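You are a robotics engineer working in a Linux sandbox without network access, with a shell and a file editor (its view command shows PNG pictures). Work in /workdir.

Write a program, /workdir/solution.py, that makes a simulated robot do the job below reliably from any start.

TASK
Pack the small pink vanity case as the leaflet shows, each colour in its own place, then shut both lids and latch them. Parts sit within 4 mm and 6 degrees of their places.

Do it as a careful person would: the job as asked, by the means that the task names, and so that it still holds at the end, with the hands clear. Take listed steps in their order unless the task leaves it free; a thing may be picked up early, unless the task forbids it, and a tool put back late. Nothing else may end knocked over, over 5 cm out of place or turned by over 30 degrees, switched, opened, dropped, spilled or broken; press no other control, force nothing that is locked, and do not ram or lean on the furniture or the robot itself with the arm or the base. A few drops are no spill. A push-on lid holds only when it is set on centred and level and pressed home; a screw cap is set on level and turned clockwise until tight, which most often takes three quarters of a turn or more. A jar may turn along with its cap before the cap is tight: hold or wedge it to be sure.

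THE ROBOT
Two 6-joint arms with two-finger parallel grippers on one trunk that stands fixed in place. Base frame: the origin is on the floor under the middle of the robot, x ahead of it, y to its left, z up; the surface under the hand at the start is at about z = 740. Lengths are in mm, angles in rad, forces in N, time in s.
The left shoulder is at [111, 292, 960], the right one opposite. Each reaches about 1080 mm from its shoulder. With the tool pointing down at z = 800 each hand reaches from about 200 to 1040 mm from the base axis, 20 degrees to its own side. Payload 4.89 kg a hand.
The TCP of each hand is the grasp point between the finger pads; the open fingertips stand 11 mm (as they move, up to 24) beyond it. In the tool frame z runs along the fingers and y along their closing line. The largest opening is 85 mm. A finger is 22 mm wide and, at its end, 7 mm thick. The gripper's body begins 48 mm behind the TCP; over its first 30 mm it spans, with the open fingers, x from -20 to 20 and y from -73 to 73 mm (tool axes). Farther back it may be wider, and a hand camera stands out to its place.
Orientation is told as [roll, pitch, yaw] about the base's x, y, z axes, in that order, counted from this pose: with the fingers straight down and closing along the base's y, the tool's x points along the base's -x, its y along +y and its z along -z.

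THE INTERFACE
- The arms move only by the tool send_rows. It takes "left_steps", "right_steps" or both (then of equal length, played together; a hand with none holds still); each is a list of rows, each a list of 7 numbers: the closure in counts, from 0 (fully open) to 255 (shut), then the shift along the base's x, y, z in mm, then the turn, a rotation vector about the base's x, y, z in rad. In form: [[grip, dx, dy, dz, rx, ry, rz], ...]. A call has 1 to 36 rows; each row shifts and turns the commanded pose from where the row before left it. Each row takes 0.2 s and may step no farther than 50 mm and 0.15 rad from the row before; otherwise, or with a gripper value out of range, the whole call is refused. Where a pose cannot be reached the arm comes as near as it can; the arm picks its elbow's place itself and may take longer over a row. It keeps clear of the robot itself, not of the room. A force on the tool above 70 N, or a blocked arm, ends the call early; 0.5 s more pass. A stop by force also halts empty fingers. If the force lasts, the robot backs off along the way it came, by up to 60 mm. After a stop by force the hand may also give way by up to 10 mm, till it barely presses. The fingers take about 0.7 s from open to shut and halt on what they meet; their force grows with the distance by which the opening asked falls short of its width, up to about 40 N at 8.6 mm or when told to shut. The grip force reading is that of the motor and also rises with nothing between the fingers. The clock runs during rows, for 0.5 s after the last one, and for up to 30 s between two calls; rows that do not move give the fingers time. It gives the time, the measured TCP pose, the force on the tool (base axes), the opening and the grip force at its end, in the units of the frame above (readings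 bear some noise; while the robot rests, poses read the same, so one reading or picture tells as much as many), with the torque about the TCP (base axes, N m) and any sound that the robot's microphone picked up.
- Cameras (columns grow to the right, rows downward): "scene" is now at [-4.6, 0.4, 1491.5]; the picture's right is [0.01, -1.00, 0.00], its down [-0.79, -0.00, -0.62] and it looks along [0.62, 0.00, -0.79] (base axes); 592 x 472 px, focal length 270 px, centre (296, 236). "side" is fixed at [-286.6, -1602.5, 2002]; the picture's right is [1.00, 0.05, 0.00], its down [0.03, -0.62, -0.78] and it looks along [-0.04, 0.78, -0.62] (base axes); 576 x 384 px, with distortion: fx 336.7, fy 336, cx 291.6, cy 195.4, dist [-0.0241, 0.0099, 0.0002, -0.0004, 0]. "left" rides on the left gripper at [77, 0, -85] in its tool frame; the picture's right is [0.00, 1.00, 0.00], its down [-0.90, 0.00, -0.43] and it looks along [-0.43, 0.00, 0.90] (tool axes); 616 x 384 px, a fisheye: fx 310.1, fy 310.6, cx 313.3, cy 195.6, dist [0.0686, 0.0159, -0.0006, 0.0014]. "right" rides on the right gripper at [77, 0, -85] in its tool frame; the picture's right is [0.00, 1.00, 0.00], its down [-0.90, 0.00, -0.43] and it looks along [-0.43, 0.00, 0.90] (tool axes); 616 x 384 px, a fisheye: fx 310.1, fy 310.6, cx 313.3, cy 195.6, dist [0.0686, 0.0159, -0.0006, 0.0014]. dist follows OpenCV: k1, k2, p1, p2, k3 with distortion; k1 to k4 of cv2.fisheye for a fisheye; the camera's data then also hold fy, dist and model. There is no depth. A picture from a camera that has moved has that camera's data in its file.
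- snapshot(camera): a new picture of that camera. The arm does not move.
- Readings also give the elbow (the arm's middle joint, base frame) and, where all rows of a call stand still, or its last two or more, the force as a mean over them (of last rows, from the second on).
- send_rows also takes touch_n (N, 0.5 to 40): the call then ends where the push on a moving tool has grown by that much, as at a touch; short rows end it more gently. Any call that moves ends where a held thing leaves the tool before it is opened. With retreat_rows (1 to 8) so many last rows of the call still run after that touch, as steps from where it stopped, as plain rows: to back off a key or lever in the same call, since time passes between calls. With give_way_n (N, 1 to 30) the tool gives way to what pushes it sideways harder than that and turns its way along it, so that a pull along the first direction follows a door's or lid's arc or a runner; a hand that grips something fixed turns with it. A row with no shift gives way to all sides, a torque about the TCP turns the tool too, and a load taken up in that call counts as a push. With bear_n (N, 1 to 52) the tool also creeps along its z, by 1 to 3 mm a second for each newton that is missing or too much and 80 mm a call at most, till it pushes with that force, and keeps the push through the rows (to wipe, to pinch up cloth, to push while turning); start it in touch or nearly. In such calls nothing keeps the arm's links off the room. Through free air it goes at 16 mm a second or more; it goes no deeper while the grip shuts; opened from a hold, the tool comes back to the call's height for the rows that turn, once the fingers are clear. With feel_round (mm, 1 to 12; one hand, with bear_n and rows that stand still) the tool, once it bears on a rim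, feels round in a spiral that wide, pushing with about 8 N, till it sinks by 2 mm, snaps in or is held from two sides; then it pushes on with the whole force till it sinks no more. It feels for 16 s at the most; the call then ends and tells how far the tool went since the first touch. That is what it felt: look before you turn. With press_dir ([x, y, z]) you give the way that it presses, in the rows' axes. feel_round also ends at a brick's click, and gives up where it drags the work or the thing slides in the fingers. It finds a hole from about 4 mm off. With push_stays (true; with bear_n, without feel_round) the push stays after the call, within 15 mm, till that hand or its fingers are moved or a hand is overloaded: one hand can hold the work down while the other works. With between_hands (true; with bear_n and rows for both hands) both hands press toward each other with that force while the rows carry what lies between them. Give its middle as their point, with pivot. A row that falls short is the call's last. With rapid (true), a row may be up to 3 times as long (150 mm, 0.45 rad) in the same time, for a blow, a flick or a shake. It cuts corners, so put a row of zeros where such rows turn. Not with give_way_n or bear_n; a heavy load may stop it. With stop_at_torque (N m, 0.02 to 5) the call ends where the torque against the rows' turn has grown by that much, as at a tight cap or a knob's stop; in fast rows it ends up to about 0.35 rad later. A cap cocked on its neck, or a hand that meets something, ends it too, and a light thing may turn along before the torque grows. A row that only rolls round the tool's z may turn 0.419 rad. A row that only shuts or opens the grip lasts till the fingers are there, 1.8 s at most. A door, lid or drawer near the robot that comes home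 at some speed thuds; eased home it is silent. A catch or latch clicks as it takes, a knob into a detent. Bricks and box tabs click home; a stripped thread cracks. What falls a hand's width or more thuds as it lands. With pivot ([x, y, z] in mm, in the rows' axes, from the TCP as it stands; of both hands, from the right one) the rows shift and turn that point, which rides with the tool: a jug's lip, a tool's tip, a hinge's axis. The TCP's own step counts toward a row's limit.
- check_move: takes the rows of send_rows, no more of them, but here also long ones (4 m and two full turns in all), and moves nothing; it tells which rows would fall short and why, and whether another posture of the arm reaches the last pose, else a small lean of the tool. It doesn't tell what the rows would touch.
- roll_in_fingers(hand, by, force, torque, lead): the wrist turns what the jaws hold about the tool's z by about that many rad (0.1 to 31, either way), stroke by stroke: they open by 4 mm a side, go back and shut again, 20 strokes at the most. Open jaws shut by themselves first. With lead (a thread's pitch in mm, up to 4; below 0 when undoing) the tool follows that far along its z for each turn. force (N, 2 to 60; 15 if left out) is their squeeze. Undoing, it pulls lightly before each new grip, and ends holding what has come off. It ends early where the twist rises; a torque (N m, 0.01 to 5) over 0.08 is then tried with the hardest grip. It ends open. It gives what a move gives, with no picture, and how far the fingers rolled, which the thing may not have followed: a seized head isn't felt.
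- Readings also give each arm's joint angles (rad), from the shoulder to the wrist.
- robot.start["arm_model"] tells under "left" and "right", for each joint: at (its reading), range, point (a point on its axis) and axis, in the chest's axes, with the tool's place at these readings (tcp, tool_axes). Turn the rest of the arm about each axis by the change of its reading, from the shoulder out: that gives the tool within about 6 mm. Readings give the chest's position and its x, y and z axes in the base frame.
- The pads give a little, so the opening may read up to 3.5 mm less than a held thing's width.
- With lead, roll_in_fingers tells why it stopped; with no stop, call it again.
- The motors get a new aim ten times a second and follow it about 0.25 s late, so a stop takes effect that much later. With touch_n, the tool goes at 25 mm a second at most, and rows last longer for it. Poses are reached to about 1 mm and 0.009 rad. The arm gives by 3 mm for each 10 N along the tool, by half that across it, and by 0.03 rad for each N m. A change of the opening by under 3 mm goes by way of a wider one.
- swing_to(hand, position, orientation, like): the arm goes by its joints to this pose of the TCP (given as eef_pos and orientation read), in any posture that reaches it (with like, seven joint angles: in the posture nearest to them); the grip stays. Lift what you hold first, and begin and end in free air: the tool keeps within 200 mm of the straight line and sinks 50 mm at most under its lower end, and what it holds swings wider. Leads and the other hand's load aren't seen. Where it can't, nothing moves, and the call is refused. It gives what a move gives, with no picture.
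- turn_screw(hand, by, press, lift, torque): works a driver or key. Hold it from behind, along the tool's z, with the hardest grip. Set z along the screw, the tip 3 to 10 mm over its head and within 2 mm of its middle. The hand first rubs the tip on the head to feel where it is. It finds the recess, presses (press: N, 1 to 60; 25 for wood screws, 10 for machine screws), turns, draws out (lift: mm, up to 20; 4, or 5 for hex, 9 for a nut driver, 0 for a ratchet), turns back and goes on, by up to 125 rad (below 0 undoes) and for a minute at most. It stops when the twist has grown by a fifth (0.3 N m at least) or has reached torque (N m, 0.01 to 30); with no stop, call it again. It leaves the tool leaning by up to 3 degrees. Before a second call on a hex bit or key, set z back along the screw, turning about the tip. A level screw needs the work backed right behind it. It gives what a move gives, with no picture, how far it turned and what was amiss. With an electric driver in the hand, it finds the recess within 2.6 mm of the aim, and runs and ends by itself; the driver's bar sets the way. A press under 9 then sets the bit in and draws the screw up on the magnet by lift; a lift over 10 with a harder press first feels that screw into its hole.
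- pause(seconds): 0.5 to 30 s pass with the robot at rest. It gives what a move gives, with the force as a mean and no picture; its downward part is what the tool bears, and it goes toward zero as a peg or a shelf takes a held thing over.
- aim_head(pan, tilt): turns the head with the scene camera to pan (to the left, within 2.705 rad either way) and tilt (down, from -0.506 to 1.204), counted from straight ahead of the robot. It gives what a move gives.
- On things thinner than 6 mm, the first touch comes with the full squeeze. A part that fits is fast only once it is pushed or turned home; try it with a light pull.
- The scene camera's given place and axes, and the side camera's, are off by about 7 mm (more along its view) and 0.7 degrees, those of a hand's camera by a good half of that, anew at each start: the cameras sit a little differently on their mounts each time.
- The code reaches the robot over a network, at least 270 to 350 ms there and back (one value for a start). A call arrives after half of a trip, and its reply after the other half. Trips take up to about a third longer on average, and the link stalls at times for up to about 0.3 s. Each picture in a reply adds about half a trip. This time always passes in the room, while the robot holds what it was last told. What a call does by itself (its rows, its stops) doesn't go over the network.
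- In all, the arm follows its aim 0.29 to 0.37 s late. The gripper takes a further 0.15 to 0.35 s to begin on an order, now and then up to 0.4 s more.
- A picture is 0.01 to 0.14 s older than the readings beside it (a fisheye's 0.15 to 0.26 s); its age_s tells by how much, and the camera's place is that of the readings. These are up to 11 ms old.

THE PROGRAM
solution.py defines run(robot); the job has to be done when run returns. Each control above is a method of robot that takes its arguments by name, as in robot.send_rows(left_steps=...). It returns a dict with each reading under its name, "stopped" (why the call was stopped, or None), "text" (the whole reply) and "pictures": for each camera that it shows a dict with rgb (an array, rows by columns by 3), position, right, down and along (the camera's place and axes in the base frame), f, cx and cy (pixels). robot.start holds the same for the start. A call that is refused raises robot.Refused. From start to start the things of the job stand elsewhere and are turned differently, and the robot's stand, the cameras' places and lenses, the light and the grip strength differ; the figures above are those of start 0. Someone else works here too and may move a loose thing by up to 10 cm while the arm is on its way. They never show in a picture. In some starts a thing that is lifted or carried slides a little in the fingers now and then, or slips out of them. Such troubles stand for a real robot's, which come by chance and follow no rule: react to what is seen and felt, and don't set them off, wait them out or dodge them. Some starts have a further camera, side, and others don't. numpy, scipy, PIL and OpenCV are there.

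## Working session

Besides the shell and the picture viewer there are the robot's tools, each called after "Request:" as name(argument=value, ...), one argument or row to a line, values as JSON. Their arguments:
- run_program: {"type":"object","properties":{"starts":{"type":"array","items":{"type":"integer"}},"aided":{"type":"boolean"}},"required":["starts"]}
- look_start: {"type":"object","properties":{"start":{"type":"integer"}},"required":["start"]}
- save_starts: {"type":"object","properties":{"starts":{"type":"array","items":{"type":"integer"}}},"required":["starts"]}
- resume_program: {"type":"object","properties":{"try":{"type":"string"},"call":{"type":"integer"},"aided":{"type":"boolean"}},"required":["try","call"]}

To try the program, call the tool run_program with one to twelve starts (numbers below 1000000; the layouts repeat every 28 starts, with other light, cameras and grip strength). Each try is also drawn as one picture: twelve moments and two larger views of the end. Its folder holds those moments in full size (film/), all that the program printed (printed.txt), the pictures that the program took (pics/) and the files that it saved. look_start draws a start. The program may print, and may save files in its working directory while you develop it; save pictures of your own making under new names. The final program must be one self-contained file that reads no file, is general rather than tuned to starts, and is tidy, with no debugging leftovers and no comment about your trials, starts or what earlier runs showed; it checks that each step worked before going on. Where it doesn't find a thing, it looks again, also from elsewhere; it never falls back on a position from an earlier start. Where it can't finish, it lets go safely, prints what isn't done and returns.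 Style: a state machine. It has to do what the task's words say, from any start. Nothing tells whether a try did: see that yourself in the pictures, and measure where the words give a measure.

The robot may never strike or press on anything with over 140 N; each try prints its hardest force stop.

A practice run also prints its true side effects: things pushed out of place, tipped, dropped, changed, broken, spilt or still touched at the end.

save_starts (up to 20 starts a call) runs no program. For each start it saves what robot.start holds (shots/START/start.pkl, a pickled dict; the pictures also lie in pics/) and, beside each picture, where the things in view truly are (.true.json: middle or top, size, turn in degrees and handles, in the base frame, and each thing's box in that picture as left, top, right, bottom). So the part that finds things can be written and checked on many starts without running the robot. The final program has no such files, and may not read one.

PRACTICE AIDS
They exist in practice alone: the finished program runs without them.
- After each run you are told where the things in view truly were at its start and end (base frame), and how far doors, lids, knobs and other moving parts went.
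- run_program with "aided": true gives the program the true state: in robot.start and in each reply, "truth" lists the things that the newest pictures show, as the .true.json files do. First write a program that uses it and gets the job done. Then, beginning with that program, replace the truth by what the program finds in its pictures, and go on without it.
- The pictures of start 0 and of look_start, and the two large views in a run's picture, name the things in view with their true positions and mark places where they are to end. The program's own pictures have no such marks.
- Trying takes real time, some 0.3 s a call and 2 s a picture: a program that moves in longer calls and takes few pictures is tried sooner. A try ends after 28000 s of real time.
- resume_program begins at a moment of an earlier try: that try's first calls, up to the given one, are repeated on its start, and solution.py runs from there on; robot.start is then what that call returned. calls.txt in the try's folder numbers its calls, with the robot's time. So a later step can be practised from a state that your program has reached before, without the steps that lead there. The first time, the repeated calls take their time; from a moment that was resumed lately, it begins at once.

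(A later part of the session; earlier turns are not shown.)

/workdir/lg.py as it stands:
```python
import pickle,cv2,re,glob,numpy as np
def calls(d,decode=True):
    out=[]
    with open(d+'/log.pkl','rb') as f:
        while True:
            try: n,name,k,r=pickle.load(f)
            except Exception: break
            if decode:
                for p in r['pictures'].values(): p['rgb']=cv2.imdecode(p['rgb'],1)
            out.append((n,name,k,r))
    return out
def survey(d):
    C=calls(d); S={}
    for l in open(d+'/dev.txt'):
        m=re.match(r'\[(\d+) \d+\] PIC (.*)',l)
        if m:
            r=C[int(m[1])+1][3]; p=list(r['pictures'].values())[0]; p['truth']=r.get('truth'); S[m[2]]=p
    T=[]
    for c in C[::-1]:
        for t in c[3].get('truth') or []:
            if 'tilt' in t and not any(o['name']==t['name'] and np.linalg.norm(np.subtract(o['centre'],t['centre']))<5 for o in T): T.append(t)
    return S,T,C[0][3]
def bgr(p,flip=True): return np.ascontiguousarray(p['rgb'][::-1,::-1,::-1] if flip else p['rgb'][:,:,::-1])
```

```bash
cd /workdir && grep -v "== \|STOP stopped in row [0-9]* (.* hand): the force on the tool change" runs/015_start40/dev.txt | cut -c1-200 | head -190
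```

```text
[3 6] case 530.87 0.09 0.03 0.82
[3 6] leaflet 255.73 -3.00 0.12 0.24
[13 26] calib [533.1   5.4  -0.1] 1.36 [ -0.4  -1.    1.7 -14.8   7.1  -1.5] [260, 261, 256, 260, 257] 0.52
[13 26] cpu 2.4
[25 48] found green box at [189.4 514.6 749.6] ERR [ 0.4 -0.4 -0.4] tilt 0.6/0 dyaw 0.4 0.86
[25 48] found lemon box at [215.7 314.  750.1] ERR [0.7 0.  0.1] tilt 0.3/0 dyaw 0.0 0.85
[25 48] found lilac box at [ 90.7 227.7 755.7] ERR [ 0.7 -0.3 -0.3] tilt 0.6/0 dyaw 0.2 0.72
[25 48] found red lip colour at [-93.5 501.8 777.6] ERR [ 0.5 -0.2  1.6] tilt 0.1/0 dyaw 0.0 0.64
[25 48] found pink lip colour at [  4.  493.6 776. ] ERR [ 0.   0.6 -0. ] tilt 0.0/0 dyaw 0.0 0.70
[25 48] found purple lip colour at [-162.9  -14.6  780.3] ERR [ 1.1 -0.6 -1.7] tilt 0.1/0 dyaw 0.0 0.56
[25 48] found orange lip colour at [ 50.8 397.1 782.3] ERR [0.8 0.1 0.3] tilt 0.1/0 dyaw 0.0 0.62
[25 48] found teal nail lacquer at [-166.5  232.2  783.1] ERR [0.5 0.2 1.1] tilt 0.1/0 dyaw 0.0 0.66
[25 48] found yellow nail lacquer at [-21.2 250.1 783.1] ERR [0.8 0.1 1.1] tilt 0.1/0 dyaw 0.0 0.65
[25 48] found blue nail lacquer at [-166.7  486.6  778.1] ERR [ 0.3 -0.4  2.1] tilt 0.0/0 dyaw 0.0 0.77
[25 48] found brown skin tint at [-45.4 410.1 782.8] ERR [0.6 0.1 0.8] tilt 0.2/0 dyaw 0.0 0.53
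[25 48] found white box at [110.8 341.  755.7] ERR [ 0.8 -0.  -0.3] tilt 0.6/0 dyaw 0.1 0.88
[25 48] found cream skin tint at [-87.4 330.1 782.7] ERR [0.6 0.1 0.7] tilt 0.1/0 dyaw 0.0 0.63
[25 48] cpu 15.7
[36 85] calib [533.2   4.7  -0. ] -1.54 [ 1.19 -1.34 -2.24 -3.09  0.62 -3.17] [238, 247, 253, 257, 260] 0.54
[36 85] cpu 2.1
[42 101] found back divider at [ 114.  -321.9  777.1] ERR [1.  0.1 1.1] tilt 1.5/2 dyaw -0.2 0.67
[42 101] found front divider at [ 151.4 -321.7  775.3] ERR [ 0.4  0.3 -0.7] tilt 2.7/2 dyaw -0.2 0.74
[42 101] found tray at [ -53.8 -352.6  765. ] ERR [ 0.2  0.4 -1. ] tilt 0.3/0 dyaw -0.4 0.92
[43 107] plan back divider 0 0 3.77 3.26 13 [ 0.  0. 15.]
[45 113] hover back divider at [ 114.  -323.2  777.1] ERR [ 1.  -1.2  1.1] tilt 3.1/2 dyaw 0.2 0.66 [ 0.04 -1.33  0.07]
[47 119] grip 3.20 36.80 [ 0.17 -0.21  0.1 ]
[51 129] held back divider at [ 41.2  -0.9 894.6] ERR [ 0.2  0.1 -0.4] tilt 0.7/0 dyaw -0.2 [0.54 0.73] [ 0.36 -0.35  0.84] [ 3.1 12.4 -1.5] 2.90
[52 132] trim [-1.1   0.8  -0.93] [ 0.44 -0.91  0.68]
[53 133] trim [0.2  0.61 0.37] [ 0.44 -0.91  0.68]
[54 134] trim [0.09 0.61 0.37] [ 0.44 -0.91  1.68]
[56 143] insert [0. 0. 0.] [0.05 0.08 0.56] [0.  0.5 2.2] [-0.12  0.   -0.02]
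[61 151] check back divider at [ 40.2  -0.3 782.4] ERR [ 0.2 -0.3  1.4] tilt 0.1/0 dyaw -0.2 0.77 [ 0.24 -0.32  1.4 ]
[61 151] plan front divider 0 0 0.77 3.23 23 [ 0.  0. 15.]
[63 159] hover front divider at [ 152.7 -322.2  775.6] ERR [ 1.7 -0.2 -0.4] tilt 5.8/2 dyaw 0.3 0.45 [ 1.27 -0.45  0.25]
[65 165] grip 3.10 36.00 [-1.55  0.3   0.08]
[69 174] held front divider at [-41.8  -1.7 894.8] ERR [ 0.2  0.3 -0.2] tilt 0.7/0 dyaw -0.0 [0.57 0.65] [ 0.26 -0.42 -0.15] [0.05 1.32 0.34] 3.10
[70 177] trim [ 1.61  0.48 -0.69] [-1.68 -4.95  0.59]
[71 179] trim [0.31 0.67 0.01] [-1.68 -4.95  0.59]
[72 180] trim [ 0.01 -0.73  0.01] [-1.68 -4.95  0.59]
[74 189] insert [0. 0. 0.] [-0.04  0.1  -0.52] [0.1 0.2 0.8] [ 0.1   0.   -0.03]
[79 197] check front divider at [-40.3  -1.  782.1] ERR [-0.3 -1.   1.1] tilt 0.2/0 dyaw 0.0 0.79 [-0.27 -0.99  1.12]
[80 200] plan red lip colour 0 0.00 0.03 7.61 41.50 [ 0.  0. 15.]
[82 206] hover red lip colour at [-92.4 502.4 774.5] ERR [ 1.6  0.4 -1.5] tilt 0.2/0 dyaw 0.0 0.31 [ 1.1   0.6  -3.13]
[84 212] grip 21.60 41.70 [ 1.33 -0.81  3.13]
[88 219] held red lip colour at [ 81.1  65.3 898.7] ERR [ 0.1  1.3 -1.3] tilt 0.7/0 dyaw 0.0 [0.34 0.44] [-1.5  0.2  6.1] [-9.2  5.1  0.9] 21.60
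[89 223] trim [-1.12  0.76 -3.61] [0.06 0.78 2.13]
[90 225] trim [-0.22  0.76 -0.31] [0.06 0.78 2.13]
[91 226] trim [ 1.08 -0.44 -0.21] [0.06 0.78 2.13]
[93 230] insert [0. 0. 0.] [ 0.32  0.34 -1.49] [0.8 0.1 0. ] [-0.02  0.    0.01]
[98 237] check red lip colour at [ 81.6  60.9 790. ] ERR [ 0.6 -1.1  3. ] tilt 0.1/0 dyaw 0.0 0.41 [ 0.64 -2.05  2.99]
[98 237] plan pink lip colour 0 0.00 0.04 4.46 41.50 [ 0.  0. 15.]
[100 243] hover pink lip colour at [  4.9 493.3 775. ] ERR [ 0.9  0.3 -1. ] tilt 0.1/0 dyaw 0.0 0.47 [ 0.89 -0.27 -1.04]
[102 248] grip 22.50 41.90 [-0.4   0.73  0.76]
[106 256] held pink lip colour at [ 81.5  20.8 900.6] ERR [-0.5 -0.2  1.6] tilt 0.9/1 dyaw 0.0 [0.2  0.33] [ 0.63 -0.09 -0.92] [ 14.6 -12.4   1.6] 22.10
[107 259] trim [ 1.01 -0.4   1.21] [ 0.65 -3.63 -3.98]
[108 261] trim [-0.79 -0.6  -0.79] [ 0.65 -3.63 -3.98]
[109 262] trim [ 0.11 -0.6   0.21] [ 0.65 -3.63 -3.98]
[111 266] insert [0. 0. 0.] [ 0.39 -1.1   1.29] [-0.6  0.5 -0.3] [0.01 0.   0.02]
[116 273] check pink lip colour at [ 80.4  20.  788.5] ERR [-0.6 -0.   1.5] tilt 0.1/0 dyaw 0.0 0.30 [-0.62 -1.04  1.45]
[116 273] plan purple lip colour 0 0.00 0.35 4.49 41.50 [ 0.  0. 15.]
[118 277] hover purple lip colour at [-162.7  -13.7  779.5] ERR [ 1.3  0.3 -2.5] tilt 0.1/0 dyaw 0.0 0.41 [ 0.19  0.96 -0.78]
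[120 284] grip 21.50 41.90 [ 0.9   0.7  -0.16]
[124 289] held purple lip colour at [ 78.  -21.3 902.9] ERR [-1.  -0.3  0.9] tilt 1.4/0 dyaw 0.0 [0.41 0.43] [ 2.84  0.2  -3.06] [  8.6 -24.1   0. ] 21.50
[125 293] trim [-0.66  0.18  0.93] [-0.4  5.1  3.5]
[126 294] trim [ 0.44  0.01 -0.37] [-1.4  5.1  3.5]
[127 295] trim [ 0.58  0.01 -0.28] [-1.37  3.08  3.53]
[129 298] insert [0. 0. 0.] [0.72 0.69 1.28] [ 0.   0.2 -0.3] [ 0.03 -0.01  0.05]
[134 306] check purple lip colour at [ 81.8 -20.  788. ] ERR [-0.2 -0.   1. ] tilt 0.0/0 dyaw 0.0 0.49 [0.79 0.95 0.97]
[134 306] plan orange lip colour 0 0.00 0.02 7.17 41.50 [ 0.  0. 15.]
[136 312] hover orange lip colour at [ 50.8 397.  781.5] ERR [ 0.8 -0.  -0.5] tilt 0.2/0 dyaw 0.0 0.45 [ 0.04 -0.08 -0.85]
[138 318] grip 22.20 41.70 [-0.71 -1.06  1.31]
[142 326] held orange lip colour at [ 80.  -64.2 896.3] ERR [ 0.  -0.2 -0.7] tilt 0.4/0 dyaw 0.0 [0.19 0.24] [-0.52 -0.05  1.97] [-2.9  6.4 -1.8] 22.20
[143 330] trim [ 1.14 -0.78  0.02] [-6.4  0.9 -4.2]
[144 331] trim [-0.66  0.72  0.12] [-6.4  0.9 -4.2]
[145 332] trim [ 0.54 -0.28 -0.88] [-6.4  0.9 -4.2]
[147 336] insert [0. 0. 0.] [ 0.76 -0.92 -0.52] [ 0.2 -0.3 -0.3] [ 0.02  0.   -0.01]
[152 344] check orange lip colour at [ 81.4 -62.  790.7] ERR [-0.6  2.   3.7] tilt 0.1/0 dyaw 0.0 0.33 [0.37 1.05 3.68]
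[152 344] plan teal nail lacquer 0 0.00 0.05 3.71 36 [ 0.  0. 15.]
[154 349] hover teal nail lacquer at [-167.7  232.3  784.9] ERR [-0.7  0.3  2.9] tilt 0.2/0 dyaw 0.0 0.55 [-1.2   0.16  1.81]
[156 354] grip 16.80 42.00 [ 0.17 -1.15 -0.03]
[160 362] held teal nail lacquer at [ -0.   53.8 904.1] ERR [ 1.  -1.2  2.1] tilt 1.3/1 dyaw 0.0 [0.27 0.65] [ 0.88 -0.53 -1.24] [  6.1 -15.1  -0.7] 16.50
[161 366] trim [-0.63 -0.77 -0.15] [-6.1  4.1  0.4]
[162 367] trim [ 0.37 -0.32 -0.55] [-4.11  4.08  0.44]
[163 368] trim [ 0.07  0.43 -0.25] [-6.1  4.1  0.4]
[165 372] insert [0. 0. 0.] [ 0.43 -0.23  2.35] [ 0.4 -0.4  0.3] [0.03 0.02 0.04]
[170 379] check teal nail lacquer at [ -0.   55.4 790.8] ERR [ 1.  -0.6  3.8] tilt 0.0/0 dyaw 0.0 0.69 [-0.05 -0.55  3.81]
[170 379] plan yellow nail lacquer 0 0.00 0.62 1.97 36 [ 0.  0. 15.]
[172 387] hover yellow nail lacquer at [-22.3 250.9 784. ] ERR [-0.3  0.9  2. ] tilt 0.3/0 dyaw 0.0 0.39 [-1.05  0.84  0.89]
[174 392] grip 17.00 42.30 [-1.12 -0.58  0.92]
[178 399] held yellow nail lacquer at [ -2.1   0.2 901.6] ERR [-1.1  0.2  0.6] tilt 0.6/0 dyaw 0.0 [0.16 0.43] [0.56 0.39 0.54] [-6.9 -5.3  1.3] 17.00
[179 403] trim [ 0.78 -0.88  0.03] [ 0.11 -4.7   0.6 ]
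[180 404] trim [-0.22  0.02 -0.17] [ 0.11 -4.7   0.6 ]
[181 407] insert [0. 0. 0.] [ 0.22 -0.67  1.47] [-0.6 -0.6  1. ] [0.04 0.03 0.02]
[186 414] check yellow nail lacquer at [  0.   -0.9 791.3] ERR [-1.   0.1  4.3] tilt 0.0/0 dyaw 0.0 0.53 [ 0.02 -0.91  4.34]
[186 414] plan blue nail lacquer 0 0.00 0.06 3.21 36 [ 0.  0. 15.]
[188 419] hover blue nail lacquer at [-167.3  485.7  780. ] ERR [-0.3 -1.3  4. ] tilt 0.2/0 dyaw 0.0 0.47 [-0.66 -0.9   1.97]
[190 425] grip 16.80 42.00 [-0.83 -0.32 -0.56]
[194 434] held blue nail lacquer at [ -2.1 -55.6 900.9] ERR [-0.1  0.4  0.9] tilt 0.6/1 dyaw 0.0 [0.28 0.57] [ 0.57 -0.06  0.06] [-1.1 -7.9  0.2] 16.80
[195 437] trim [1.1  0.06 0.56] [ 2.9  -0.87 -3.25]
[196 438] trim [ 1.1  -0.24 -0.54] [ 2.9  -0.87 -3.25]
[197 440] trim [-0.4  -0.24  0.86] [ 2.9  -0.87 -3.25]
[199 444] insert [0. 0. 0.] [ 0.55 -0.56  1.54] [-1.2  0.7  0.7] [ 0.06 -0.03  0.02]
[204 451] check blue nail lacquer at [ -0.4 -55.9 790.8] ERR [-0.4  1.1  3.8] tilt 0.0/0 dyaw 0.0 0.68 [-0.37  0.11  3.77]
[204 451] plan cream skin tint 0 0.00 0.06 3.42 44 [ 0.  0. 15.]
[206 456] hover cream skin tint at [-87. 330. 781.] ERR [ 1. -0. -1.] tilt 0.1/0 dyaw 0.0 0.40 [ 0.46 -0.07 -1.62]
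[208 462] grip 23.10 41.90 [ 0.08 -0.46 -0.31]
[212 469] held cream skin tint at [-79.1  42.2 900.8] ERR [ 0.9  0.2 -1.2] tilt 1.6/0 dyaw 0.0 [0.21 0.19] [-0.43  1.2   1.33] [-3.1 31.4  0. ] 23.10
[213 472] trim [-0.82  1.39 -1.36] [1.95 3.62 1.48]
[214 474] trim [ 0.97 -0.79  0.84] [0.95 3.63 1.45]
[215 475] trim [-0.32  0.01  0.04] [0.95 3.63 1.45]
[216 478] insert [0. 0. 0.] [ 0.13  0.51 -0.94] [0.  0.2 0. ] [0.01 0.02 0.04]
[221 485] check cream skin tint at [-79.8  40.1 785.6] ERR [ 0.2  0.1 -1.4] tilt 0.1/0 dyaw 0.0 0.40 [ 1.18  0.14 -1.92]
[221 485] plan brown skin tint 0 0.00 0.02 3.48 44 [ 0.  0. 15.]
[223 489] hover brown skin tint at [-45.1 410.3 781.5] ERR [ 0.9  0.3 -0.5] tilt 0.3/0 dyaw 0.0 0.42 [ 0.36  0.19 -1.26]
[225 495] grip 23.50 41.70 [0.01 0.22 1.47]
[229 502] held brown skin tint at [-80.1 -39.7 898.4] ERR [ 0.9  0.3 -1.6] tilt 0.6/1 dyaw 0.0 [0.26 0.36] [-0.98  0.3   2.75] [4.6 6.1 0.5] 23.50
[230 506] trim [-1.75 -0.54  0.28] [ 0.63 -1.12 -0.19]
[231 508] trim [ 0.65  0.36 -0.82] [ 0.63 -1.12 -0.19]
[232 509] trim [ 0.55  0.36 -0.82] [ 0.63 -1.12 -0.19]
[234 513] insert [0. 0. 0.] [-0.15  0.04 -1.08] [ 0.1 -0.6 -0.8] [-0.03 -0.02 -0.04]
[239 520] check brown skin tint at [-81.3 -40.3 785.2] ERR [ 0.7 -0.3 -1.8] tilt 0.0/0 dyaw 0.0 0.42 [-0.29 -0.29 -2.27]
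[240 524] plan tray 0 0.00 0.11 3.24 26 [ 0.  0. 15.]
[242 528] hover tray at [ -53.7 -352.9  766.2] ERR [0.3 0.1 0.2] tilt 0.2/0 dyaw -0.9 0.79 [ 0.08 -0.31  1.26]
[244 535] grip 5.90 41.10 [ 1.56 -1.27 -1.07]
[248 542] held tray at [  0.9  -2.8 887.5] ERR [-0.1  0.2  0.5] tilt 0.6/0 dyaw 0.0 [0.61 0.72] [ 1.68 -0.3  -3.21] [-4.1 -8.1  0.9] 5.90
[249 545] trim [-0.13  1.28  0.67] [-1.11  2.89 -0.87]
[250 546] trim [-1.43  1.28  0.17] [-1.11  2.89 -0.87]
[251 548] trim [ 0.07 -0.62  0.87] [-1.11  2.89 -0.87]
[253 552] insert [0. 0. 0.] [ 0.44 -0.7   0.02] [ 0.9 -0.2 -1. ] [ 0.    0.01 -0.01]
[258 560] check tray at [  0.4  -0.6 849.5] ERR [0.4 0.4 0.5] tilt 0.2/0 dyaw 0.1 0.78 [ 0.38 -0.62 -0.55]
[259 563] plan green box 0 0.00 0.59 9.09 72 [ 0.  0. 15.]
[261 568] hover green box at [189.6 513.6 748.4] ERR [ 0.6 -1.4 -1.6] tilt 0.7/0 dyaw 0.5 0.62 [ 0.14 -0.98 -1.17]
[263 575] grip 50.50 40.40 [ 0.48 -0.14  0.91]
[267 582] held green box at [ 59.4  44.9 873.2] ERR [ 0.4  0.9 -1.8] tilt 1.0/1 dyaw 0.6 [0.56 0.42] [-0.84  1.26  1.94] [  8.8 -14.  -10.2] 50.50
[268 585] trim [ 0.11  0.59 -0.96] [-3.23  3.05 -1.77]
[269 586] trim [ 1.01 -0.61 -0.06] [-3.23  3.05 -1.77]
[270 588] trim [ 0.11 -0.41  0.04] [-3.23  3.05 -1.77]
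[272 592] insert [0. 0. 0.] [-0.11 -0.69 -2.14] [-0.8 -0.1 -0.6] [-0.02 -0.05  0.02]
[277 599] check green box at [ 58.1  40.9 839.1] ERR [ 1.1 -0.1 -2.9] tilt 2.0/0 dyaw -0.2 0.62 [ 0.36 -1.41 -3.94]
[277 599] plan lemon box 0 0.00 0.11 9.15 72 [ 0.  0. 15.]
[279 605] hover lemon box at [216.1 313.5 748.1] ERR [ 1.1 -0.5 -1.9] tilt 0.4/0 dyaw 0.0 0.77 [ 0.38 -0.58 -2.04]
[281 613] grip 50.70 40.50 [-0.53 -0.12  0.66]
[285 620] held lemon box at [ 58.  -40.8 874.4] ERR [-0.   0.2 -0.6] tilt 0.3/0 dyaw 0.2 [0.64 0.51] [-1.15  1.08  1.96] [ 1.9 -7.  -4. ] 50.70
[286 622] trim [ 1.13 -0.2  -0.72] [ 3.82 -4.98 -2.65]
[287 624] trim [-0.57  0.9  -0.32] [ 3.82 -4.98 -2.65]
[288 625] trim [-0.77 -0.1  -0.22] [ 3.82 -4.98 -2.65]
[290 629] insert [0. 0. 0.] [ 0.31  0.96 -1.87] [-0.4  0.8  3.4] [ 0.07 -0.15  0.  ]
[295 637] check lemon box at [ 57.8 -42.7 841.3] ERR [-0.2  0.3 -0.7] tilt 0.3/0 dyaw 0.0 0.76 [ 0.07 -0.4  -1.7 ]
[295 637] plan lilac box 0 9.20 8.37 9.09 72 [21.8  5.2 50.2]
[297 643] hover lilac box at [ 90.1 227.8 752.4] ERR [ 0.1 -0.2 -3.6] tilt 1.4/0 dyaw -0.0 0.68 [-0.61  0.08 -3.3 ]
[299 651] grip 51.80 41.70 [0.49 0.27 1.09]
[303 657] held lilac box at [-59.6  42.2 875.3] ERR [-0.6  0.2  0.3] tilt 1.6/0 dyaw -0.1 [0.62 0.47] [1.03 0.84 1.14] [-12.3 -28.3   0. ] 51.80
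[304 660] trim [-0.41  0.03 -0.95] [ 5.1 -0.9  0.8]
[305 661] trim [-0.41  0.03 -0.95] [ 5.1 -0.9  0.8]
[306 663] trim [1.1  1.02 0.15] [ 5.1 -0.9  0.8]
[308 667] insert [0. 0. 0.] [1.21 0.15 0.55] [0.5 0.9 0.2] [ 0.05 -0.05 -0.04]
[313 674] check lilac box at [-55.4  43.8 841.4] ERR [ 0.6 -0.2 -0.6] tilt 0.5/0 dyaw 0.0 0.72 [ 2.33  1.53 -1.59]
[313 674] plan white box 0 0.00 0.05 9.20 72 [ 0.  0. 15.]
[315 679] hover white box at [111.9 342.  754.9] ERR [76.9 43.  -1.1] tilt 0.2/0 dyaw -2.8 0.12 [ 1.15  0.99 -0.85]
[327 700] found white box at [ 35.6 299.3 755.8] ERR [ 0.6  0.3 -0.2] tilt 0.3/0 dyaw 0.4 0.87
[327 700] plan white box 0 0.00 0.01 9.20 72 [ 0.  0. 15.]
[327 700] cpu 2.5
[329 708] hover white box at [ 35.9 299.  754.2] ERR [ 0.9  0.  -1.8] tilt 0.7/0 dyaw 0.3 0.67 [ 0.32 -0.29 -1.61]
[331 715] grip 51.00 41.10 [-0.55  1.69  0.17]
[335 722] held white box at [-57.2 -40.  873.8] ERR [ 0.8 -0.  -1.2] tilt 0.5/0 dyaw 0.2 [0.59 0.39] [-1.35  0.57  0.77] [  4.4 -14.8   1.5] 51.00
[336 724] trim [-0.26 -1.07  1.  ] [ 1.45 -1.22 -2.16]
[337 726] trim [-0.26 -1.07  0.9 ] [ 1.45 -1.22 -2.16]
[338 727] trim [-0.26 -0.27 -0.1 ] [ 1.45 -1.22 -2.16]
[340 731] insert [0. 0. 0.] [-0.25 -0.59 -1.59] [-0.2 -0.1  3.2] [-0.05 -0.17  0.01]
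[345 739] check white box at [-59.  -44.6 842.3] ERR [-0.   0.4  0.3] tilt 0.8/0 dyaw 0.4 0.65 [-1.35 -2.28 -0.71]
[349 758] lid [ -0.4  16.5 901.8]
[355 779] heard: thud
[355 779] lid [  0.3 -15.2 901.9]
[359 793] heard: click
[359 793] latch [ 74.2  14.3 914.7] True
[363 806] heard: click
[363 806] latch [-75.   15.5 914.9] True
```

View /workdir/runs/015_start40/film.png

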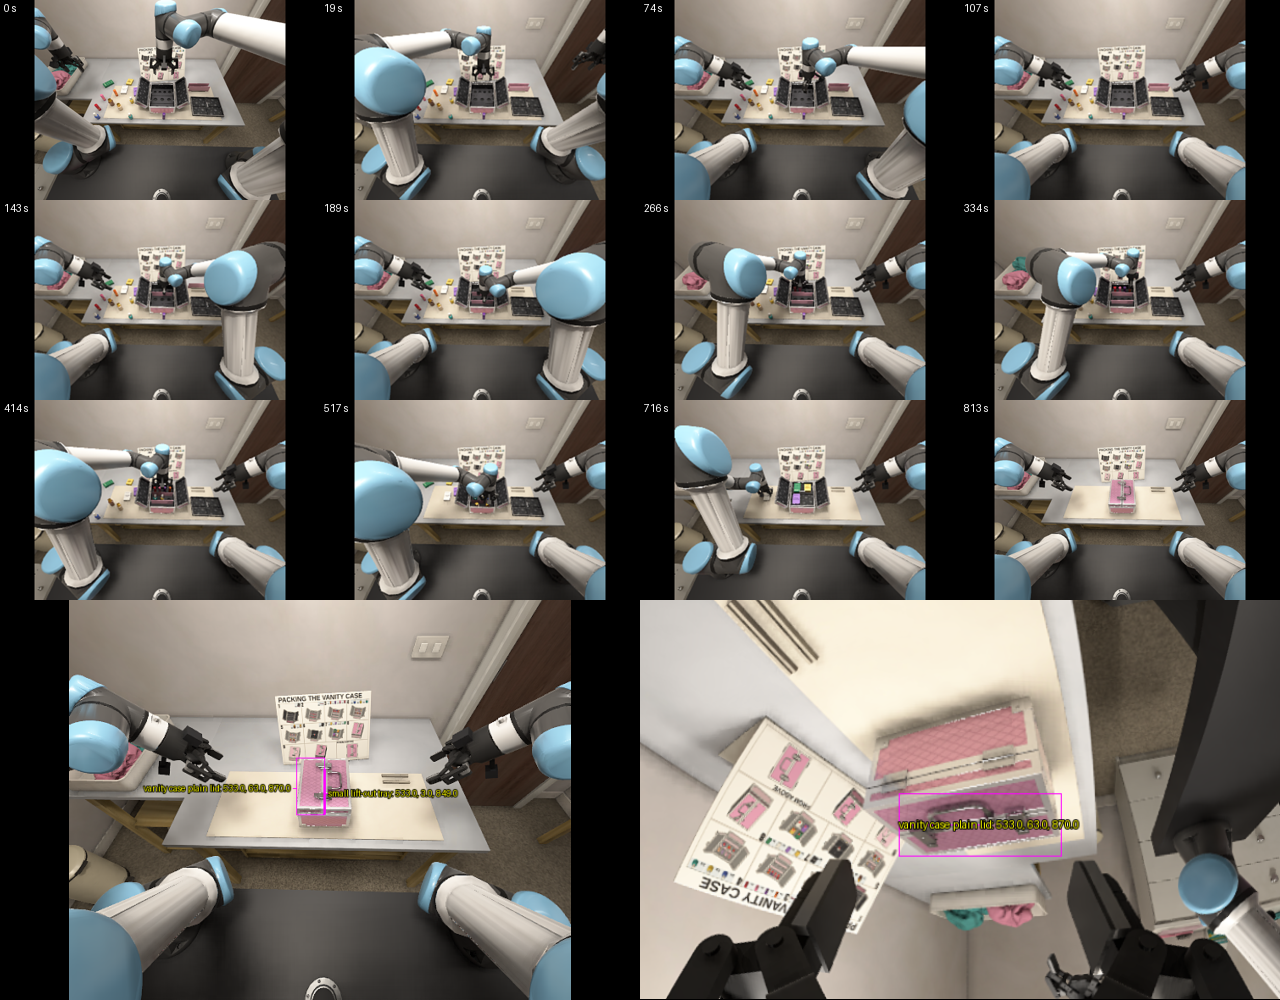

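```bash
cd /workdir && grep -v "== \|trim\|found\|STOP stopped in row [0-9]* (.* hand): the force on the tool change" runs/015_start46/dev.txt | cut -c1-175 | tail -n +5 | grep -v "^.* grip\|plan .* 0 0.00" | head -120; cat > tl.py <<'EOF'
import sys,numpy as np
from lg import *
C=calls(sys.argv[1],False); keys=sys.argv[2].split(','); n0=int(sys.argv[3]) if len(sys.argv)>3 else 0; n1=int(sys.argv[4]) if len(sys.argv)>4 else 9999
d=min((t['centre'] for c in C[:60] for t in c[3].get('truth') or [] if 'divider' in t['name']),key=lambda c:c[0]); O=np.array([d[0]-113,d[1]+322,0]); last=None
for n,name,k,r in C:
    if n0<=n<=n1 and r['pictures'] and r.get('truth'):
        s=[(t['name'][:12],(t['centre']-O).astype(int).tolist(),t.get('yaw'),t.get('tilt')) for t in r['truth'] if any(q in t['name'] for q in keys) and 'centre' in t]
        if s!=last: print(n,s)
        last=s
EOF
python tl.py runs/015_start46 tray,wispy,hoop 280
```

```text
[25 50] cpu 19.9
[36 94] calib [582.8 -45.   -0.1] -1.34 [ 1.2 -0.7 -6.3 -0.5  0.8  1.7] [246, 254, 257, 259, 259] 0.54
[36 94] cpu 2.1
[43 116] plan back divider 0 0 3.74 3.31 13 [ 0.  0. 15.]
[45 122] hover back divider at [ 114.3 -320.3  777.6] ERR [1.3 1.7 1.6] tilt 2.0/2 dyaw -0.0 0.67 [0.38 1.56 0.2 ]
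[51 138] held back divider at [ 39.9   0.9 893.1] ERR [-0.1 -0.1  0.1] tilt 0.2/0 dyaw -0.3 [0.55 0.7 ] [-1.12  0.    1.81] [-0.27  2.07  1.58] 2.90
[56 154] insert [0. 0. 0.] [ 0.08 -0.39 -0.38] [0.  1.2 0.5] [ 0.02 -0.02  0.  ]
[61 162] check back divider at [ 39.2   0.1 781.1] ERR [-0.8  0.1  0.1] tilt 1.6/0 dyaw -0.0 0.69 [-0.85  0.12  0.15]
[61 162] plan front divider 0 0 0.74 3.29 23 [ 0.  0. 15.]
[63 170] hover front divider at [ 153.1 -316.2  775.2] ERR [ 2.1  5.8 -0.8] tilt 4.4/2 dyaw 1.5 0.51 [ 1.7  5.5 -0.6]
[69 184] plan front divider 0 0 0.74 3.29 23 [ 0.  0. 15.]
[71 190] hover front divider at [ 153.1 -325.2  777.4] ERR [ 2.1 -3.2  1.4] tilt 6.0/2 dyaw 0.2 0.47 [ 2.09 -3.69  0.86]
[77 206] held front divider at [-41.    3.3 894.8] ERR [ 0.  -0.7 -0.2] tilt 1.0/0 dyaw -0.3 [0.57 0.67] [-2.1  -0.11 -1.31] [-10.4   4.7   3.3] 2.70
[82 221] insert [0. 0. 0.] [ 0.18 -0.33  0.09] [0.2 0.  0.8] [-0.05  0.    0.  ]
[87 229] check front divider at [-40.1  -0.4 781.1] ERR [-0.1 -0.4  0.1] tilt 0.9/0 dyaw -0.0 0.67 [-0.09 -0.4   0.06]
[90 238] hover red lip colour at [-180.1  346.4  775.3] ERR [ 0.9  0.4 -0.7] tilt 0.1/0 dyaw 0.0 0.32 [ 0.69  0.47 -1.66]
[96 252] held red lip colour at [ 80.5  65.3 898.1] ERR [-0.5  0.3 -0.9] tilt 0.3/1 dyaw 0.0 [0.36 0.39] [-1.54  1.26  4.55] [3.79 4.73 0.94] 22.20
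[99 260] insert [0. 0. 0.] [-0.24  0.28 -1.08] [-1.3  0.5  3. ] [ 0.02  0.05 -0.02]
[104 269] check red lip colour at [ 81.5  61.2 790.6] ERR [-0.5 -1.8  3.6] tilt 0.0/0 dyaw 0.0 0.46 [ 0.46 -1.84  3.6 ]
[104 269] plan pink lip colour 0 4.19 0.12 3.90 41.50 [ 0.  0. 15.]
[106 276] hover pink lip colour at [-145.6  134.1  781.1] ERR [ 1.4  0.1 -0.9] tilt 0.3/0 dyaw 0.0 0.48 [ 0.95  0.31 -1.29]
[112 290] held pink lip colour at [ 81.2  25.2 900. ] ERR [0.2 1.2 0. ] tilt 0.6/1 dyaw 0.0 [0.3  0.35] [0.24 0.59 4.12] [ 7.5 13.1 -4.6] 21.90
[117 301] insert [0. 0. 0.] [ 0.67 -0.12 -0.4 ] [ 0.3 -0.8  0.6] [-0.01 -0.01 -0.04]
[122 309] check pink lip colour at [ 79.2  17.9 790.6] ERR [-1.8 -2.1  3.6] tilt 0.1/0 dyaw 0.0 0.22 [-1.78 -3.07  3.56]
[124 315] hover purple lip colour at [ 14.6 334.3 781.2] ERR [ 0.6  0.3 -0.8] tilt 0.1/0 dyaw 0.0 0.27 [ 0.17  0.22 -1.85]
[130 328] held purple lip colour at [ 80.  -20.4 899. ] ERR [-1.  -0.4  1. ] tilt 1.0/0 dyaw 0.0 [0.48 0.5 ] [0.73 0.62 1.75] [  4.4 -16.1   1.6] 21.80
[135 339] insert [0. 0. 0.] [ 0.18 -0.1   1.02] [0.2 0.3 1. ] [0.03 0.01 0.02]
[140 348] check purple lip colour at [ 81.2 -20.9 788.2] ERR [0.2 0.1 1.2] tilt 0.0/0 dyaw 0.0 0.53 [0.22 0.12 1.21]
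[140 348] plan orange lip colour 0 2.09 0.48 6.27 41.50 [ 0.  0. 15.]
[140 348] cpu 2.6
[142 355] hover orange lip colour at [ 83.  236.3 781.1] ERR [ 1.  -0.7 -0.9] tilt 0.3/0 dyaw 0.0 0.62 [ 0.59 -0.54 -1.67]
[148 367] held orange lip colour at [ 82.3 -63.9 899.8] ERR [ 0.3  0.1 -0.2] tilt 0.5/0 dyaw 0.0 [0.33 0.27] [ 0.2  -0.16  0.96] [10.4 -4.8  0.6] 22.10
[153 378] insert [0. 0. 0.] [ 0.24 -0.14 -0.3 ] [-0.7  0.2  4.7] [ 0.    0.07 -0.05]
[158 386] check orange lip colour at [ 79.7 -60.7 791.1] ERR [-1.3  2.3  4.1] tilt 0.0/0 dyaw 0.0 0.31 [-1.34  2.34  4.1 ]
[160 391] hover teal nail lacquer at [-185.5  279.6  778.8] ERR [-0.5  0.6  2.8] tilt 0.2/0 dyaw 0.0 0.55 [-0.82  0.5   1.16]
[166 406] held teal nail lacquer at [ -1.6  56.  902.2] ERR [-0.6 -1.   2.2] tilt 1.1/0 dyaw 0.0 [0.26 0.57] [ 0.53  1.3  -1.07] [ 10.8 -15.   -1.6] 16.90
[171 416] insert [0. 0. 0.] [ 0.31 -0.35  2.8 ] [-0.2  0.2  1.4] [ 0.01  0.04 -0.02]
[176 424] check teal nail lacquer at [  0.4  55.4 792.2] ERR [ 0.4 -1.6  5.2] tilt 0.0/0 dyaw 0.0 0.67 [ 0.4 -0.6  5.2]
[178 429] hover yellow nail lacquer at [ 33.7 514.2 778.3] ERR [-0.3  0.2  2.3] tilt 0.2/0 dyaw 0.0 0.43 [-0.62  0.29  1.09]
[184 443] held yellow nail lacquer at [ -1.5   0.1 902.2] ERR [-1.5  0.1  2.2] tilt 1.2/1 dyaw 0.0 [0.24 0.35] [ 1.28 -0.14 -2.03] [  7.9 -16.6  -0.7] 16.80
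[186 449] insert [0. 0. 0.] [0.   0.08 2.86] [-0.9 -0.1  0. ] [0.01 0.   0.03]
[191 458] check yellow nail lacquer at [ -0.2   0.2 791.2] ERR [-1.2  0.2  4.2] tilt 0.0/0 dyaw 0.0 0.52 [-0.18  0.25  4.21]
[191 458] plan blue nail lacquer 0 4.19 0.63 3.18 36 [-5.8 21.6 50.2]
[193 466] hover blue nail lacquer at [  5.6 205.2 783. ] ERR [0.6 0.2 1. ] tilt 0.2/0 dyaw 0.0 0.57 [ 0.05  0.19 -0.73]
[199 478] held blue nail lacquer at [ -0.5 -56.3 899.4] ERR [0.5 0.7 0.4] tilt 1.1/0 dyaw 0.0 [0.38 0.47] [ 0.5  -0.02  1.9 ] [ -1.8 -16.9   0.1] 16.60
[202 486] insert [0. 0. 0.] [ 0.18 -0.07  0.61] [0.2 0.  1.3] [-0.05 -0.05 -0.02]
[207 494] check blue nail lacquer at [ -1.4 -53.6 791.4] ERR [-1.4  2.4  4.4] tilt 0.1/0 dyaw 0.0 0.57 [-1.41  2.38  4.4 ]
[209 500] hover cream skin tint at [-37.5 514.  775.2] ERR [ 0.5 -0.  -0.8] tilt 0.1/0 dyaw 0.0 0.45 [ 0.38  0.02 -0.77]
[213 511] STOP stopped in row 8 (left hand): the held thing left the tool; the commanded pose is now the measured one
[213 511] heard: thud
[213 511] recover 0.00
[227 534] plan cream skin tint 1 7.85 0.58 1.95 44 [ 0.  0. 15.]
[227 534] cpu 2.7
[229 540] hover cream skin tint at [-27.3 466.9 759.5] ERR [ 0.7 -2.1  1.5] tilt 89.1/90 dyaw 0.0 0.67 [-0.12 -0.79  1.47]
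[235 556] held cream skin tint at [  9.5 494.3 904.5] ERR [1.5 0.3 0.5] tilt 2.4/0 dyaw 0.0 [0.38 0.35] [-3.58  0.62  2.03] [ 4.1 43.9 -4. ] 23.30
[240 567] insert [0. 0. 0.] [ 0.14  0.25 -0.98] [ 0.5 -0.3  1. ] [ 0.04 -0.03 -0.02]
[245 575] check cream skin tint at [ 10.4 490.1 773.3] ERR [ 3.4  0.1 -2.7] tilt 2.5/0 dyaw 0.0 0.50 [ 1.4  -0.48 -4.25]
[247 579] hover cream skin tint at [  9.1 490.9 770.8] ERR [ 2.1  0.9 -5.2] tilt 2.2/0 dyaw 0.0 0.41 [ 0.2  0.2 -6.8]
[261 608] hover cream skin tint at [  8.1 490.2 774.7] ERR [ 1.1  0.2 -1.3] tilt 0.1/0 dyaw 0.0 0.46 [ 0.6   0.58 -2.13]
[267 621] held cream skin tint at [-79.9  40.1 899.9] ERR [ 1.1  0.1 -1.1] tilt 1.1/0 dyaw 0.0 [0.17 0.25] [-2.09  0.52  2.26] [ 1.3 19.3 -1. ] 23.70
[270 630] insert [0. 0. 0.] [-0.46  0.13 -0.96] [ 0.4 -0.8  1.9] [-0.01  0.04  0.01]
[275 637] check cream skin tint at [-80.4  40.2 785.8] ERR [ 0.6  0.2 -1.2] tilt 0.0/0 dyaw 0.0 0.45 [ 0.57  0.24 -1.68]
[277 642] hover brown skin tint at [-126.8  359.5  780.8] ERR [ 1.2  0.5 -1.2] tilt 0.2/0 dyaw 0.0 0.40 [ 0.96  0.52 -1.99]
[283 656] held brown skin tint at [-80.3 -39.4 899.8] ERR [ 0.7  0.6 -0.2] tilt 0.4/1 dyaw 0.0 [0.28 0.4 ] [-0.46  0.54  1.65] [11.2  4.9  0.4] 23.80
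[288 666] insert [0. 0. 0.] [ 0.52 -0.07 -0.68] [-0.6  0.2  0.3] [-0.02  0.03  0.03]
[293 674] check brown skin tint at [-80.9 -40.3 785.8] ERR [ 0.1  0.7 -1.2] tilt 0.1/0 dyaw 0.0 0.42 [ 0.12 -0.27 -1.66]
[296 682] hover tray at [ -69.7 -346.1  766.3] ERR [ 0.3 -0.1  0.3] tilt 0.1/0 dyaw 0.6 0.78 [ 0.07 -0.5   0.96]
[302 696] held tray at [ -0.9   1.  886.7] ERR [ 0.1 -0.   0.7] tilt 0.6/0 dyaw 0.4 [0.62 0.72] [-0.2   0.03 -1.91] [-1.1 -9.3 -1.3] 5.90
[307 707] insert [0. 0. 0.] [0.29 0.75 0.21] [-0.1  0.3  0.5] [ 0.29 -0.03  0.03]
[312 715] check tray at [  0.4   0.6 849.7] ERR [ 0.4 -0.4  0.7] tilt 0.3/0 dyaw 0.4 0.78 [ 0.42  0.63 -0.3 ]
[315 726] hover green box at [170.6 463.6 753.3] ERR [ 0.6  0.6 -1.7] tilt 7.9/6 dyaw 0.3 0.69 [ 0.05  0.61 -0.88]
[321 742] held green box at [ 58.3  44.1 872.6] ERR [ 1.3  1.1 -2.4] tilt 1.5/1 dyaw 0.6 [0.65 0.4 ] [1.46 1.41 1.15] [  9.6 -21.5 -11.3] 50.50
[326 752] insert [0. 0. 0.] [ 0.1  -0.1  -2.51] [-0.3  0.4  2.4] [ 0.05 -0.14 -0.01]
[331 760] check green box at [ 57.8  41.  839.2] ERR [ 1.8  0.  -2.8] tilt 2.1/0 dyaw 0.4 0.63 [ 0.15 -1.29 -3.78]
[333 765] hover lemon box at [-47.8 331.3 753.7] ERR [ 1.2  0.3 -2.3] tilt 1.8/0 dyaw 0.5 0.77 [ 0.72  0.4  -2.4 ]
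[339 780] held lemon box at [ 58.5 -40.  873.1] ERR [ 0.5  1.  -0.9] tilt 0.5/0 dyaw 0.2 [0.7  0.52] [1.29 1.24 1.17] [ 0.5 -8.8 -5. ] 50.80
[344 791] insert [0. 0. 0.] [ 0.4  -0.58 -1.76] [ 0.9  0.2 -0.7] [-0.05 -0.01  0.02]
[349 799] check lemon box at [ 57.  -45.  841.8] ERR [ 0.  -0.  -0.2] tilt 0.7/0 dyaw 0.4 0.74 [-0.65 -2.74 -1.24]
[351 804] hover lilac box at [265.7 298.9 748.5] ERR [ 0.7 -0.1 -1.5] tilt 0.9/0 dyaw -0.3 0.72 [ 0.46 -0.14 -1.6 ]
[357 820] held lilac box at [-57.3  42.8 869.8] ERR [-0.3  0.8 -0.2] tilt 0.7/1 dyaw 0.1 [0.68 0.51] [0.3 0.7 5.7] [ 3.5  9.2 -2.4] 52.00
[362 831] insert [0. 0. 0.] [ 0.06 -0.55 -0.98] [-0.5  0.2  0.8] [-0.05  0.01 -0.02]
[367 838] check lilac box at [-57.6  41.7 842. ] ERR [ 0.4  0.7 -0. ] tilt 0.3/0 dyaw 0.1 0.78 [ 0.13 -0.55 -1.  ]
[369 843] hover white box at [110.6 340.9 755.1] ERR [ 0.6 -0.1 -0.9] tilt 0.7/0 dyaw 0.1 0.74 [ 0.2   0.1  -0.97]
[375 858] held white box at [-57.9 -40.2 874. ] ERR [ 0.1  1.8 -0. ] tilt 0.5/0 dyaw -0.1 [0.54 0.54] [-0.24  1.59  0.92] [-0.34 -3.94 -0.98] 50.10
[380 869] insert [0. 0. 0.] [ 0.31 -0.12 -1.43] [-0.3  0.2  0.7] [-0.02 -0.03 -0.04]
[385 876] check white box at [-56.9 -43.6 840.8] ERR [ 0.1  0.4 -1.2] tilt 1.3/0 dyaw -0.2 0.76 [ 0.82 -1.33 -2.18]
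[389 896] lid [ -0.4  14.3 901.8]
[395 918] heard: thud
[395 918] lid [  0.2 -15.5 902. ]
[399 932] heard: click
[399 932] latch [ 74.6  14.5 915. ] True
[402 942] heard: click
[403 946] latch [-74.7  14.9 914.7] True
282 [('small lift-o', [4, -668, 766], 23.0, 0), ('wispy lash b', [244, 141, 755], 175.0, 6), ('hoop earring', [25, 9, 756], -82.0, 0)]
301 [('small lift-o', [73, -321, 886], 90.0, 0), ('wispy lash b', [244, 141, 755], 175.0, 6), ('hoop earring', [25, 9, 756], -82.0, 0)]
312 [('small lift-o', [74, -321, 849], 90.0, 0), ('wispy lash b', [244, 141, 755], 175.0, 6), ('hoop earring', [25, 9, 756], -82.0, 0)]
320 [('small lift-o', [74, -321, 849], 90.0, 0), ('wispy lash b', [131, -279, 875], 90.0, 1), ('hoop earring', [25, 9, 756], -82.0, 0)]
331 [('small lift-o', [74, -321, 849], 90.0, 0), ('wispy lash b', [130, -281, 842], 89.0, 0), ('hoop earring', [25, 9, 756], -82.0, 0)]
338 [('small lift-o', [74, -321, 849], 90.0, 0), ('wispy lash b', [130, -281, 842], 89.0, 0), ('hoop earring', [132, -363, 874], -90.0, 0)]
349 [('small lift-o', [75, -325, 849], 90.0, 0), ('wispy lash b', [131, -285, 842], 89.0, 0), ('hoop earring', [131, -367, 842], -91.0, 0)]
```

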